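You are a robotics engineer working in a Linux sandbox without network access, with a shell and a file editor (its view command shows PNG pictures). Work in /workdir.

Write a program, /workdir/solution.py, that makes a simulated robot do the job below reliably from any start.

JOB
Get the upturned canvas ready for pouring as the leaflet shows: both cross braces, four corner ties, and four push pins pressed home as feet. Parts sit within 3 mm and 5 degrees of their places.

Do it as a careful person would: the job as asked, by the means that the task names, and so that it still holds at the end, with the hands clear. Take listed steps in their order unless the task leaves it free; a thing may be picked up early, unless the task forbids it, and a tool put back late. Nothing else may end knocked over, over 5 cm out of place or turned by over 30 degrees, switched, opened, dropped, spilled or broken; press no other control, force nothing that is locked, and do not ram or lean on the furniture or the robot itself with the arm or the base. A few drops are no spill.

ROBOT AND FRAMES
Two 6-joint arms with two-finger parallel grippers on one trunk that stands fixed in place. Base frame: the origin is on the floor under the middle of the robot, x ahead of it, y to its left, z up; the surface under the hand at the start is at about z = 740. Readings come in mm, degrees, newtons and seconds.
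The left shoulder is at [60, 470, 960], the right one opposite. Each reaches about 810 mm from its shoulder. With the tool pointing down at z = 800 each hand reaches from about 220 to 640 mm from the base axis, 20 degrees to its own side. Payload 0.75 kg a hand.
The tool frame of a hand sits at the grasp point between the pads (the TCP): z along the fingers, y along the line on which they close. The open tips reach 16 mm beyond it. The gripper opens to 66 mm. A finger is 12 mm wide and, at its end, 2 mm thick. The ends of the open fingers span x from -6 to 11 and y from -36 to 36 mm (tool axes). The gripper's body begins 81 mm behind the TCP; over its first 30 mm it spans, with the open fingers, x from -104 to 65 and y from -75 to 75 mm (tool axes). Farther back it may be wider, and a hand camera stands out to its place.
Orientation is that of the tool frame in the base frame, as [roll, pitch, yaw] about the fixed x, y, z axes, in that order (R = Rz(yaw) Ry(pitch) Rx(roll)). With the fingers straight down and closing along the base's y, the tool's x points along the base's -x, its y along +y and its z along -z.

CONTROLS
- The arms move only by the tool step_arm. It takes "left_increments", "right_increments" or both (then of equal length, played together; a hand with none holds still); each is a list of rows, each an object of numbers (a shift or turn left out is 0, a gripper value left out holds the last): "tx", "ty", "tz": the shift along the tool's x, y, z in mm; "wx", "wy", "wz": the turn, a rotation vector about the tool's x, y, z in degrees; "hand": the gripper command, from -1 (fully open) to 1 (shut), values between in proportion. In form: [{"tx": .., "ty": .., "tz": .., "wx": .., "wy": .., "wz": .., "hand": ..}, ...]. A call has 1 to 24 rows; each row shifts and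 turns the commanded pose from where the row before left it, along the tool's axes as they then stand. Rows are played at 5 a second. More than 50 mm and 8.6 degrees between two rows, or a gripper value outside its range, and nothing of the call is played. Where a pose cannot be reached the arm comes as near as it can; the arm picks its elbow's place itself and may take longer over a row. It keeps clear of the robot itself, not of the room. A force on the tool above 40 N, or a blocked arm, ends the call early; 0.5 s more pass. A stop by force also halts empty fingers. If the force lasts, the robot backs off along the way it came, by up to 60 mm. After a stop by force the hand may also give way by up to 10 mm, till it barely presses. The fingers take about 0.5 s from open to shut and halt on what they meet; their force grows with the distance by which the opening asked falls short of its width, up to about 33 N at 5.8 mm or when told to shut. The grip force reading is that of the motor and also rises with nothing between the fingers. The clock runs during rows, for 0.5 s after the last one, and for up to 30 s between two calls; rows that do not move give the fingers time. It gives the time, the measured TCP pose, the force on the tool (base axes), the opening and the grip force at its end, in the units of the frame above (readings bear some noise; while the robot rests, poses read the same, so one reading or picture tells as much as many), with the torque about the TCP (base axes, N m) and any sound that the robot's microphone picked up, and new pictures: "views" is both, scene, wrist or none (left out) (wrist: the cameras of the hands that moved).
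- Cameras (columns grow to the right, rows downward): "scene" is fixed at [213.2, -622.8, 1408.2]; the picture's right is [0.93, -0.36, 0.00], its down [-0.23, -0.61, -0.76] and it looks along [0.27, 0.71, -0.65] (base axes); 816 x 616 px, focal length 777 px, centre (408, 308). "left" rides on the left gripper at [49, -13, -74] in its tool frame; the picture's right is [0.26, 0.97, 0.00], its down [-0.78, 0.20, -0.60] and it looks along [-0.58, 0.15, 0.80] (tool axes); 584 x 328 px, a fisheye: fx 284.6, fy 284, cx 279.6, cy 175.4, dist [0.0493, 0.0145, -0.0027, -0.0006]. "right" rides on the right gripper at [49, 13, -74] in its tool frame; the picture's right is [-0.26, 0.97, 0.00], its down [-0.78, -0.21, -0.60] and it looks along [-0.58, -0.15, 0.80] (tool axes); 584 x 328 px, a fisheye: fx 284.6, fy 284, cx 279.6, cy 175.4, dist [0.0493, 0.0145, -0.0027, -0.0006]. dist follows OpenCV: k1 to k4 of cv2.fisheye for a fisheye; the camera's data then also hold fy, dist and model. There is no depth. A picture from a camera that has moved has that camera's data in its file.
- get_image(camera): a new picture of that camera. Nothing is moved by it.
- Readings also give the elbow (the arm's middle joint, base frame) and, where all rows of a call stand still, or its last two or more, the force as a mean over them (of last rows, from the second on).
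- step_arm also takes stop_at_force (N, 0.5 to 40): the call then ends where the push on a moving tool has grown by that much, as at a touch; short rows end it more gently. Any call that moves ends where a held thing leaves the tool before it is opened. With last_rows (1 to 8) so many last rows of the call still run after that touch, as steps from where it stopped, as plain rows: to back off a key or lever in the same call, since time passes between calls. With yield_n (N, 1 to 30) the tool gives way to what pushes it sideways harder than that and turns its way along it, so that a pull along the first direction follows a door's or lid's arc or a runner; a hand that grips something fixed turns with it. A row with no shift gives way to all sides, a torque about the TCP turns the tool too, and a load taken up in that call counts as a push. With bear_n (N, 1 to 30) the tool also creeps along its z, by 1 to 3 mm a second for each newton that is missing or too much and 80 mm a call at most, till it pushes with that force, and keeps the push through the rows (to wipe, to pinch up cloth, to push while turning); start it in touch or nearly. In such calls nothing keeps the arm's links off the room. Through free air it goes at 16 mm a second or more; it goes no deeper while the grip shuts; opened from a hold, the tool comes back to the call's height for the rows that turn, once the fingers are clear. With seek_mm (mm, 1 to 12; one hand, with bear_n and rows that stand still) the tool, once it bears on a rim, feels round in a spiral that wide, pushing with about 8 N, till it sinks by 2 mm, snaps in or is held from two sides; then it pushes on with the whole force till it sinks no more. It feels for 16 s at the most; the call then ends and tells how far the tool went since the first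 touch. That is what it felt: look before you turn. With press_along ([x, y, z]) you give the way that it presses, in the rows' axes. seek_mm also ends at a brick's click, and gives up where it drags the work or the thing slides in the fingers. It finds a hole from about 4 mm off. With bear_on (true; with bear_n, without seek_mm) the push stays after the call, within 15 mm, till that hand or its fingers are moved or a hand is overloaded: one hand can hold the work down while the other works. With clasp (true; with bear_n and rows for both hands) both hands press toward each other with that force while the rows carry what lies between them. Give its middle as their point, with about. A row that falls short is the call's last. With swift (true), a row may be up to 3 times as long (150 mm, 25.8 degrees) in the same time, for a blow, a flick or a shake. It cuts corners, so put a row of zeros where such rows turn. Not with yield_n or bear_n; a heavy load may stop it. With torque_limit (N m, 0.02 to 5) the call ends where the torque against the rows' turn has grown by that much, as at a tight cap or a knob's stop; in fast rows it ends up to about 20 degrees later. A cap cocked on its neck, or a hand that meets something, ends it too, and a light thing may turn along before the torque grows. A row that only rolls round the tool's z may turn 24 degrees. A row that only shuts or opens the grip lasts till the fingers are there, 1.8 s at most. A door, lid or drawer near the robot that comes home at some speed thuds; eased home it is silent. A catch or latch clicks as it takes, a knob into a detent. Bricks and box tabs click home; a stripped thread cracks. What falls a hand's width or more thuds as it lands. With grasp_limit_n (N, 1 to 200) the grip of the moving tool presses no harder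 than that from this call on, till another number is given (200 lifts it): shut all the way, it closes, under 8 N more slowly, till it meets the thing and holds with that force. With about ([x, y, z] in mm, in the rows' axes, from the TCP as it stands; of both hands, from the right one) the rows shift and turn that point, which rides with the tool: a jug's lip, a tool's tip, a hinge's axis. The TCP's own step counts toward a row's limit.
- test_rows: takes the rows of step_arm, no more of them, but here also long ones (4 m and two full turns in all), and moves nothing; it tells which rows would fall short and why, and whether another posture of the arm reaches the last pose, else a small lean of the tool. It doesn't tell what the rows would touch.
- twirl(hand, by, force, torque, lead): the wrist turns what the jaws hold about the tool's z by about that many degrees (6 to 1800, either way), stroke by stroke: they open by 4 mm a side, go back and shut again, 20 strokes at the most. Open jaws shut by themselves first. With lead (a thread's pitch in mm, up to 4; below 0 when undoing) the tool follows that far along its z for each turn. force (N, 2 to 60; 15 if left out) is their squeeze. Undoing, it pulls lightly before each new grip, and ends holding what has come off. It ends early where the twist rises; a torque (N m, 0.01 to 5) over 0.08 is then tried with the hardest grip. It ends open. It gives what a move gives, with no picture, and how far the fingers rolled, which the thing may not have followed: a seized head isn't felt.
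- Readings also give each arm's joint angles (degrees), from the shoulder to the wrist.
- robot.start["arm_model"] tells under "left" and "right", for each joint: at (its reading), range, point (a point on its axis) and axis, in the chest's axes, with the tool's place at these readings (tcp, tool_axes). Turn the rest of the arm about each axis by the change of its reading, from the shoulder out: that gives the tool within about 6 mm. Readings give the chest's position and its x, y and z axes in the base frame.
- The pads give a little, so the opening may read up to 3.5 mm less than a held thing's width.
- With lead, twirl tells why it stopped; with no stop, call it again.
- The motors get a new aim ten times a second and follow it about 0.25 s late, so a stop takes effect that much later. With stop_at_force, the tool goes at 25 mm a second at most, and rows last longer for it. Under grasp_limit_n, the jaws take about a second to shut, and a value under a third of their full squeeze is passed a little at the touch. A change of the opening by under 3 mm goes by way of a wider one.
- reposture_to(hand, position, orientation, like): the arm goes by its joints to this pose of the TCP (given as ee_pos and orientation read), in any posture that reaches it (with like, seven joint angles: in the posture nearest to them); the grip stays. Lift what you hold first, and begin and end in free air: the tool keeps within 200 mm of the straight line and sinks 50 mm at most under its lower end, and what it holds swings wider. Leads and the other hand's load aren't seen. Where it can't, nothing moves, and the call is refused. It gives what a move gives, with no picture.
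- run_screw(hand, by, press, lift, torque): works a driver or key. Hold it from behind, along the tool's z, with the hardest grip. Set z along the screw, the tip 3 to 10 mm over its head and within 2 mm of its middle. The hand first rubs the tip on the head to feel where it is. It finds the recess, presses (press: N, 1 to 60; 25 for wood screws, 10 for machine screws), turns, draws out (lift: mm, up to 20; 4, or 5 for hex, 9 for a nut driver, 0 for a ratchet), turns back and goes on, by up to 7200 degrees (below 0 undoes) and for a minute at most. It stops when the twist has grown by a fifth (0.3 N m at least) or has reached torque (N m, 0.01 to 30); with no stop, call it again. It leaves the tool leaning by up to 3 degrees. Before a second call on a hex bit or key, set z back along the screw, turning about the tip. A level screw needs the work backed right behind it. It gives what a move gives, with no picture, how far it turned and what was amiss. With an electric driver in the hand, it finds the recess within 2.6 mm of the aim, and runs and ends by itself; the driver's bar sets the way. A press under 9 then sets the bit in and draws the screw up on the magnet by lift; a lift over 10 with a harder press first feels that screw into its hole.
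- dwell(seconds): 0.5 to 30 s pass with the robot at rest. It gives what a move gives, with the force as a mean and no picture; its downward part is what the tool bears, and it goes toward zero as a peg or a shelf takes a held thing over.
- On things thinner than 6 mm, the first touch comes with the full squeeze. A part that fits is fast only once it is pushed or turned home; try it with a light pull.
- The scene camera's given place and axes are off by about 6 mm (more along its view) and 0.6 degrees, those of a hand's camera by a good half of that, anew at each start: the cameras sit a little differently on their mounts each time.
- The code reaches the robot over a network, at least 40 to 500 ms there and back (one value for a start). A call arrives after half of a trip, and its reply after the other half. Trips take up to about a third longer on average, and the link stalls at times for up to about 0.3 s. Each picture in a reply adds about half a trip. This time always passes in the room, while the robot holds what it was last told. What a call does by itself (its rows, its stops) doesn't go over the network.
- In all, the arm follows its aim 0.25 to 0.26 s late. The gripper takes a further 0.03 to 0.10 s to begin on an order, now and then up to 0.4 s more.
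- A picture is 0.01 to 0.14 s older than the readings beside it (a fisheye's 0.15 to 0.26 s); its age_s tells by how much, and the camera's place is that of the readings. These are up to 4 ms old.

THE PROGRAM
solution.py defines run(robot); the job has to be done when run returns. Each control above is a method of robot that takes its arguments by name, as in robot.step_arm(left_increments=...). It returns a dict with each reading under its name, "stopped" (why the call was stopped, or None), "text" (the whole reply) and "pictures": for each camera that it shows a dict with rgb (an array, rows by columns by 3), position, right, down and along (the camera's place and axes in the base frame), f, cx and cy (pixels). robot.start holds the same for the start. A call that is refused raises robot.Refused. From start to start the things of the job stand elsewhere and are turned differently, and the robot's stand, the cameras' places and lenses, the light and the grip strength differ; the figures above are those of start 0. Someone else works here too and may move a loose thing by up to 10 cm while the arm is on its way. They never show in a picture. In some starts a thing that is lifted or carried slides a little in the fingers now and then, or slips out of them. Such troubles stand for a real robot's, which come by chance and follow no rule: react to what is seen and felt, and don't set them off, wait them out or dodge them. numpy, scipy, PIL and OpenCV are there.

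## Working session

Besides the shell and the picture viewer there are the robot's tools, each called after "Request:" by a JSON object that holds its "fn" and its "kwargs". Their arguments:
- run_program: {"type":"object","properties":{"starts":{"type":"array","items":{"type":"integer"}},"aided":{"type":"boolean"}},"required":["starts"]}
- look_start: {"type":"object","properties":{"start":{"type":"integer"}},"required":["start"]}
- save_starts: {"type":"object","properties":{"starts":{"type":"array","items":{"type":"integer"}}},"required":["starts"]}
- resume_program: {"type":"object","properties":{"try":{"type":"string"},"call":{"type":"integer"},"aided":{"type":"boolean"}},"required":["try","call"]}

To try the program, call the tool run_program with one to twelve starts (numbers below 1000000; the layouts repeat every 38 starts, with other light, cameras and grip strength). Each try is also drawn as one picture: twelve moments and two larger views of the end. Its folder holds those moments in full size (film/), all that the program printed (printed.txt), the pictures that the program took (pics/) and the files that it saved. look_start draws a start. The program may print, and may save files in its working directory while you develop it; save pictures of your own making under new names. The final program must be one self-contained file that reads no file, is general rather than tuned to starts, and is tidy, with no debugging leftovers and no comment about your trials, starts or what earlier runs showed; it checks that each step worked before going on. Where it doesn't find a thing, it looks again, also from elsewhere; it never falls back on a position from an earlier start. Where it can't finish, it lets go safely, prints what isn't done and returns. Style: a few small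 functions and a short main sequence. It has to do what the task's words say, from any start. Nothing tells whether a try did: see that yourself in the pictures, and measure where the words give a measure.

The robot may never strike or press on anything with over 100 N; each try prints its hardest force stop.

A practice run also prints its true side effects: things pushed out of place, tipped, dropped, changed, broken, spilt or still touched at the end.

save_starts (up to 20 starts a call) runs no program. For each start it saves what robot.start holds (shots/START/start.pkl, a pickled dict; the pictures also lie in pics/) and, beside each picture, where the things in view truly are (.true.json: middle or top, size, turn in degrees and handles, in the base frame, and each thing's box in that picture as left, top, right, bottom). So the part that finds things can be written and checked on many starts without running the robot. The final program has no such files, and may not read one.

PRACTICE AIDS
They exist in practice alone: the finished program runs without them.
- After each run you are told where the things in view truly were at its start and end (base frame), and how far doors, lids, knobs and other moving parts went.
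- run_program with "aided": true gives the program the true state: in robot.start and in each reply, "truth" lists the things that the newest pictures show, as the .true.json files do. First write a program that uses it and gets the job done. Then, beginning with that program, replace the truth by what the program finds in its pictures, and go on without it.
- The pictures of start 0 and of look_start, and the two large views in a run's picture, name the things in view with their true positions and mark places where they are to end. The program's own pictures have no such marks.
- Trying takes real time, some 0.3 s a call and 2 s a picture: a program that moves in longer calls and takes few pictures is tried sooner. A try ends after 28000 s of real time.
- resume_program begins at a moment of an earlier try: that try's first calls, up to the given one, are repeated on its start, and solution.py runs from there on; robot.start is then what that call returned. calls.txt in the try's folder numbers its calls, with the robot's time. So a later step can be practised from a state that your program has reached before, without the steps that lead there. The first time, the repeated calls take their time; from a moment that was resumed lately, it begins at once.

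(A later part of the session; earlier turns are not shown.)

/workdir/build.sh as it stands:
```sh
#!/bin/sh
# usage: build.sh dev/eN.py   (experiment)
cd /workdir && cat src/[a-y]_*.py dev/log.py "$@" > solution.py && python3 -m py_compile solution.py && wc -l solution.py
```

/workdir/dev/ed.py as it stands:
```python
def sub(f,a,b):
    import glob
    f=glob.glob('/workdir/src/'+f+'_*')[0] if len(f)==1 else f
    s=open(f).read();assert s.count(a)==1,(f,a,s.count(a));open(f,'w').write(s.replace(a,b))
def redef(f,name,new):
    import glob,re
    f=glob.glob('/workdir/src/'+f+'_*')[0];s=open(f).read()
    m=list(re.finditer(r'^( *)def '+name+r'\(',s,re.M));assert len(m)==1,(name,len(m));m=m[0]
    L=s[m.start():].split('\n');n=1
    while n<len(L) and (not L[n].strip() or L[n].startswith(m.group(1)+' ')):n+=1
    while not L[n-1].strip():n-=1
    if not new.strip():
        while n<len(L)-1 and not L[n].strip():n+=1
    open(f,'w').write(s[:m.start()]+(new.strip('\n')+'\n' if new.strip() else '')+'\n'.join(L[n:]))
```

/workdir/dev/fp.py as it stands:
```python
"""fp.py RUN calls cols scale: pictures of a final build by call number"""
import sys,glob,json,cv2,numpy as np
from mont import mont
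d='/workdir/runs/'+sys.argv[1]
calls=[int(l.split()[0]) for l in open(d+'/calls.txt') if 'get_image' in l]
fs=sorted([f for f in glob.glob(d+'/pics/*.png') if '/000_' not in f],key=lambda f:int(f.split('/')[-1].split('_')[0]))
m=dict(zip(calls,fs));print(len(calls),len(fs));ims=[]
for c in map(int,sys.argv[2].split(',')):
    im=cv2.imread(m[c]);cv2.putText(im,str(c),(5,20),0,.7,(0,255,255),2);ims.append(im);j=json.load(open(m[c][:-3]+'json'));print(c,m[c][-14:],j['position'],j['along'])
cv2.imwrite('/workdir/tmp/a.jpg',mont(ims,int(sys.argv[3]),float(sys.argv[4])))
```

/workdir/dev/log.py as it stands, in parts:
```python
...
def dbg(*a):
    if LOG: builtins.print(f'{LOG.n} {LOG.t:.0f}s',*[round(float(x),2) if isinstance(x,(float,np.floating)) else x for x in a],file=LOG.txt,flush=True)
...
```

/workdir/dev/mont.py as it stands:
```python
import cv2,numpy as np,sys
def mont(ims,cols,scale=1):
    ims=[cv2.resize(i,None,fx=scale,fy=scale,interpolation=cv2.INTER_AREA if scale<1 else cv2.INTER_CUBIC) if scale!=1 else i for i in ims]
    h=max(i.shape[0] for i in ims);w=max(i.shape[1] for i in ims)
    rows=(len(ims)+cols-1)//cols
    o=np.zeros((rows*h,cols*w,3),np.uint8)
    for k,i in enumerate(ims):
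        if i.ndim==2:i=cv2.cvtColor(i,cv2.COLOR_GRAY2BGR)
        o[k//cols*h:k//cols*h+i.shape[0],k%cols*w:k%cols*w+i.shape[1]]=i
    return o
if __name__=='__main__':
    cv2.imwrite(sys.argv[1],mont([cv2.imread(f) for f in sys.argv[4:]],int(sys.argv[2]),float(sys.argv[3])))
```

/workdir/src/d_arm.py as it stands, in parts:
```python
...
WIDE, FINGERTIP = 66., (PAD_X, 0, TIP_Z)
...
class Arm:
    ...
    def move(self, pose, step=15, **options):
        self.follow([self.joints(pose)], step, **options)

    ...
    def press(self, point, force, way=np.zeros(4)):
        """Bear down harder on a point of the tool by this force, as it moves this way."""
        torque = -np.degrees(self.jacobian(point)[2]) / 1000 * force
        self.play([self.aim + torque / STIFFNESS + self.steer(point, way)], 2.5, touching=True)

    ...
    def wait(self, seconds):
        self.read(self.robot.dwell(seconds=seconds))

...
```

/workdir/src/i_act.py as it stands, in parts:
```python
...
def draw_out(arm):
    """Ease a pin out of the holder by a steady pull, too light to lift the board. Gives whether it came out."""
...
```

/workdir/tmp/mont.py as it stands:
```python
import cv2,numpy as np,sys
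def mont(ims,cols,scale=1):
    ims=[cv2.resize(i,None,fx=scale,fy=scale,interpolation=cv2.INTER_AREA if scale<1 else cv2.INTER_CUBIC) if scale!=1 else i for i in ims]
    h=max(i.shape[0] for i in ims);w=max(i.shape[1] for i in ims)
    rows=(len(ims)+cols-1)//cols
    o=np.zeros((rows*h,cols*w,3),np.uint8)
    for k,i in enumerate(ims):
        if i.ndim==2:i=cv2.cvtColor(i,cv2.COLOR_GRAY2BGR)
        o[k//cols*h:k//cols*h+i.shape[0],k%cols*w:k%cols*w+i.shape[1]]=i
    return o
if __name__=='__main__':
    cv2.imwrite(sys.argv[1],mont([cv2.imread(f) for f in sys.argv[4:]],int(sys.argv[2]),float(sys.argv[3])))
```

```bash
cd /workdir && cut -c1-330 runs/051_start126/dbg.txt
```

```text
2 619s start [328.8 185.4 790.7] [-0.5 -1.7 -8.2] 12.9
3 650s wait [329.6 185.3 793.1] [ 1.1 -0.5 -6.8] 12.9
4 650s [([382.0, -61.0, 757.0], -89.0, 2)] [([263.0, 228.0, 749.0], -170.0, 91), ([527.0, 239.0, 749.0], -36.0, 91), ([334.0, 183.0, 786.0], 109.0, 4), ([557.0, 246.0, 749.0], 140.0, 91), ([375.0, -715.0, 772.0], -87.0, 0)]
5 681s wait [329.9 185.5 793.4] [-0.5 -0.3 -7.5] 12.9
6 681s [([382.0, -61.0, 756.0], -89.0, 2)] [([263.0, 228.0, 749.0], -170.0, 91), ([527.0, 239.0, 749.0], -36.0, 91), ([334.0, 183.0, 787.0], 108.0, 4), ([557.0, 246.0, 749.0], 140.0, 91), ([375.0, -715.0, 772.0], -87.0, 0)]
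7 712s wait [330.9 186.1 794.7] [-0.5 -0.7 -1.4] 12.6
8 712s [([382.0, -61.0, 748.0], -89.0, 0)] [([263.0, 228.0, 749.0], -170.0, 91), ([527.0, 239.0, 749.0], -36.0, 91), ([335.0, 183.0, 788.0], 108.0, 4), ([557.0, 246.0, 749.0], 140.0, 91), ([375.0, -715.0, 772.0], -87.0, 0)]
9 744s wait [332.5 184.7 797.4] [-0.3 -1.2 -0.5] 12.6
10 744s [([382.0, -61.0, 748.0], -89.0, 0)] [([263.0, 228.0, 749.0], -170.0, 91), ([527.0, 239.0, 749.0], -36.0, 91), ([337.0, 182.0, 791.0], 108.0, 4), ([557.0, 246.0, 749.0], 140.0, 91), ([375.0, -715.0, 772.0], -87.0, 0)]
11 774s wait [332.9 184.6 798.2] [-0.3 -0.3 -0.2] 12.6
12 774s [([382.0, -61.0, 748.0], -89.0, 0)] [([263.0, 228.0, 749.0], -170.0, 91), ([527.0, 239.0, 749.0], -36.0, 91), ([337.0, 182.0, 792.0], 108.0, 4), ([557.0, 246.0, 749.0], 140.0, 91), ([375.0, -715.0, 772.0], -87.0, 0)]
13 805s wait [333.  184.5 798.7] [-0.1  0.  -0.3] 12.6
14 805s [([382.0, -61.0, 748.0], -89.0, 0)] [([263.0, 228.0, 749.0], -170.0, 91), ([527.0, 239.0, 749.0], -36.0, 91), ([337.0, 181.0, 792.0], 108.0, 4), ([557.0, 246.0, 749.0], 140.0, 91), ([375.0, -715.0, 772.0], -87.0, 0)]
```

```bash
cd /workdir/dev && cat > _p.py <<'E'
from ed import *
redef('i','draw_out','''def draw_out(arm):
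    """Ease a pin out of the holder by a steady, light pull. Gives whether it came out.

    The board's end may rise with the pin, so the pin counts as free only once the pull has gone.
    """
    start, waits = arm.pose, 0
    for _ in range(70):
        miss = arm.miss(start, FINGERTIP)
        risen = miss[2] < -14
        dbg('draw', miss, arm.force, arm.opening)
        if arm.force[2] > -7.5 and not risen:
            arm.press(FINGERTIP, -2, [*.8 * miss[:2], 0, 0])
        if arm.force[2] < -6.5 or risen:
            arm.wait(30)
            waits += 1
        if risen and arm.force[2] > -4:
            return True
        if waits == 20:
            break
    arm.move(start, 5)
    return False
''')
E
python3 _p.py && rm _p.py; cd ..; python3 dev/mont.py tmp/a.jpg 4 .6 runs/050_start128/film/0[3-9]*.png runs/050_start128/film/10*.png; python3 - <<'E'
import cv2
im=cv2.imread('/workdir/runs/050_start130/film.png');cv2.imwrite('/workdir/tmp/b.jpg',im)
E
```

```text
(no output)
```

View /workdir/tmp/a.jpg

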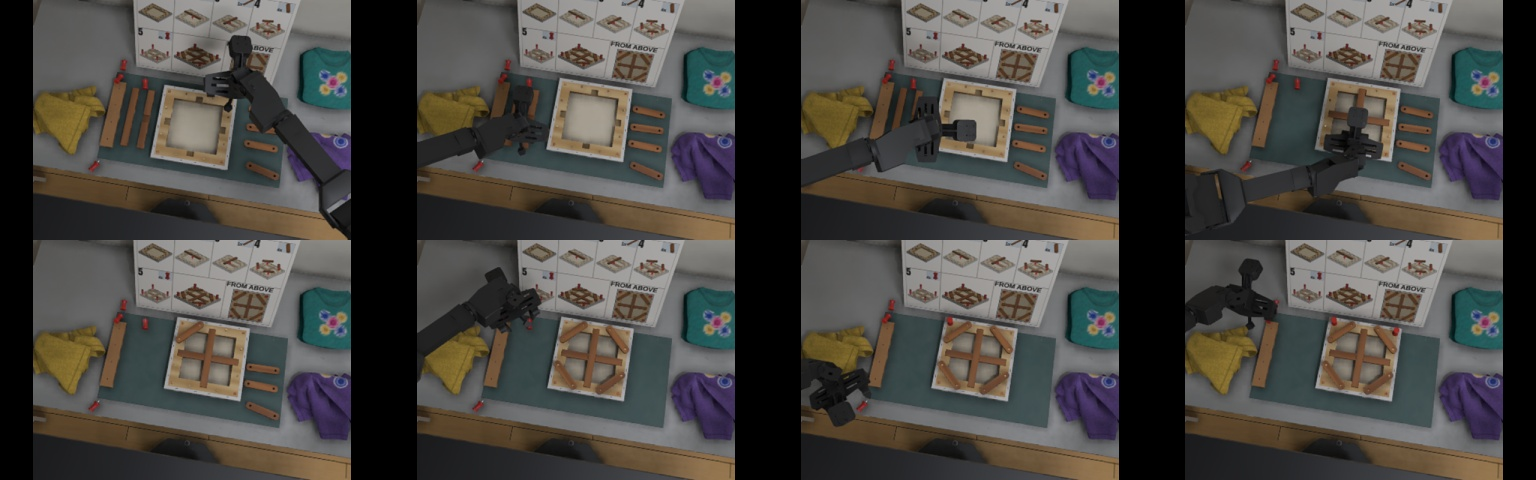

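View /workdir/tmp/b.jpg

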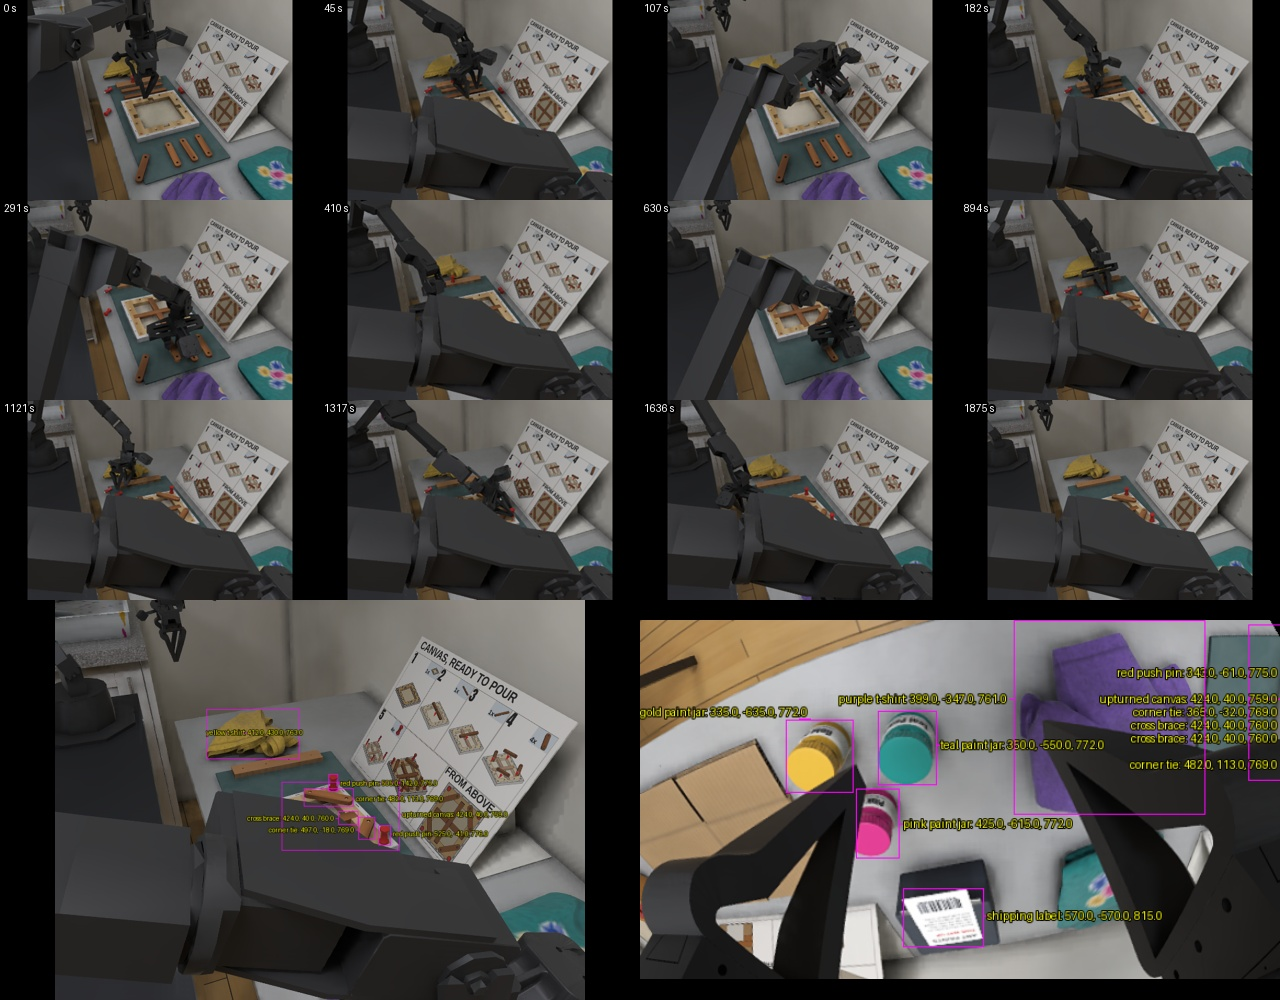

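```bash
cd /workdir/dev && c=$(grep get_image ../runs/050_start130/calls.txt | tail -22 | awk '{print $1}' | tr '\n' ',' | sed 's/,$//'); python3 fp.py 050_start130 $c 6 .5 >/dev/null
```

```text
(no output)
```

View /workdir/tmp/a.jpg

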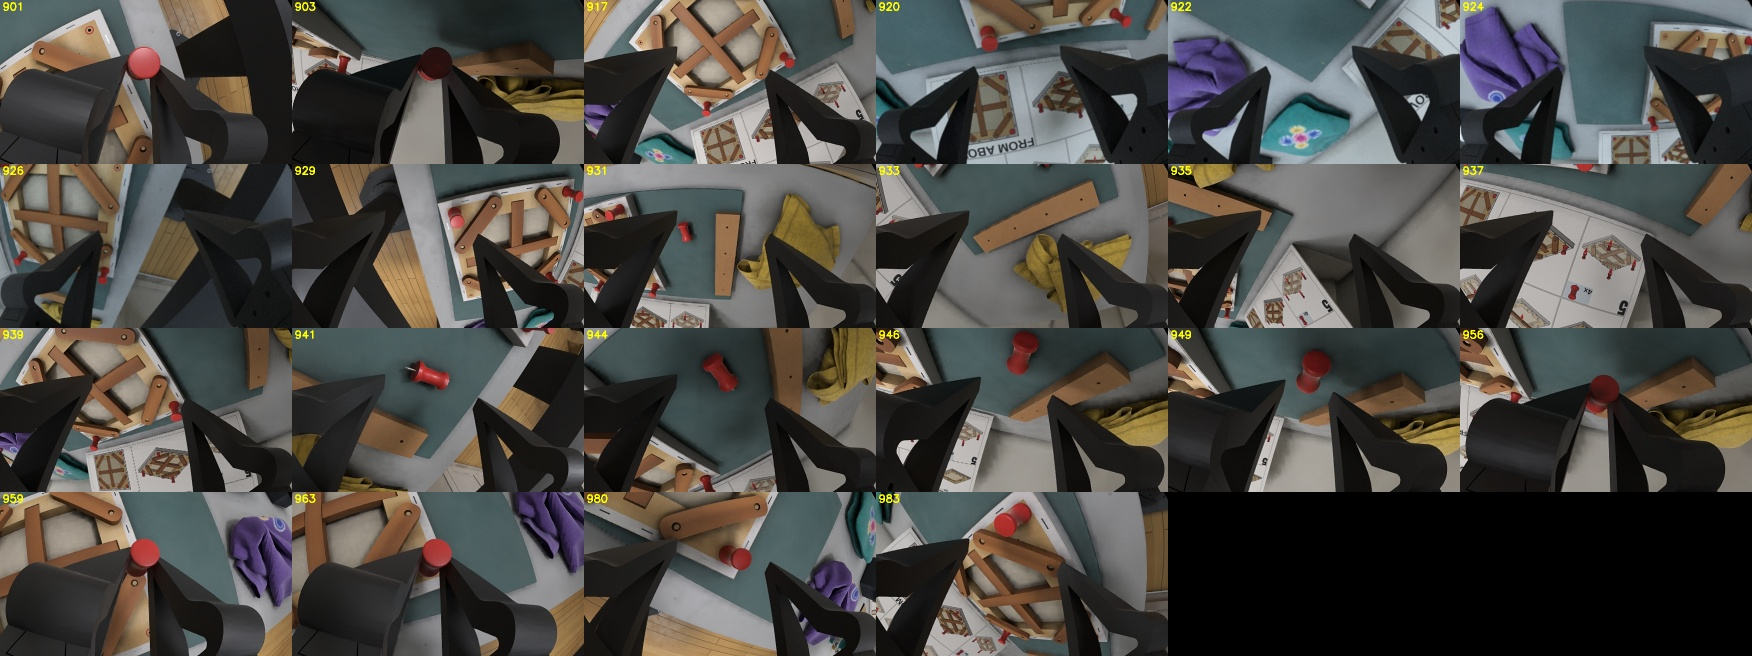

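```bash
cd /workdir && grep -n "risen" src/i_act.py | head -3 && ./build.sh && mkdir -p old/src_052 && cp src/* old/src_052/
```

```text
189:        risen = miss[2] < -14
191:        if arm.force[2] > -7.5 and not risen:
193:        if arm.force[2] < -6.5 or risen:
1845 solution.py
```

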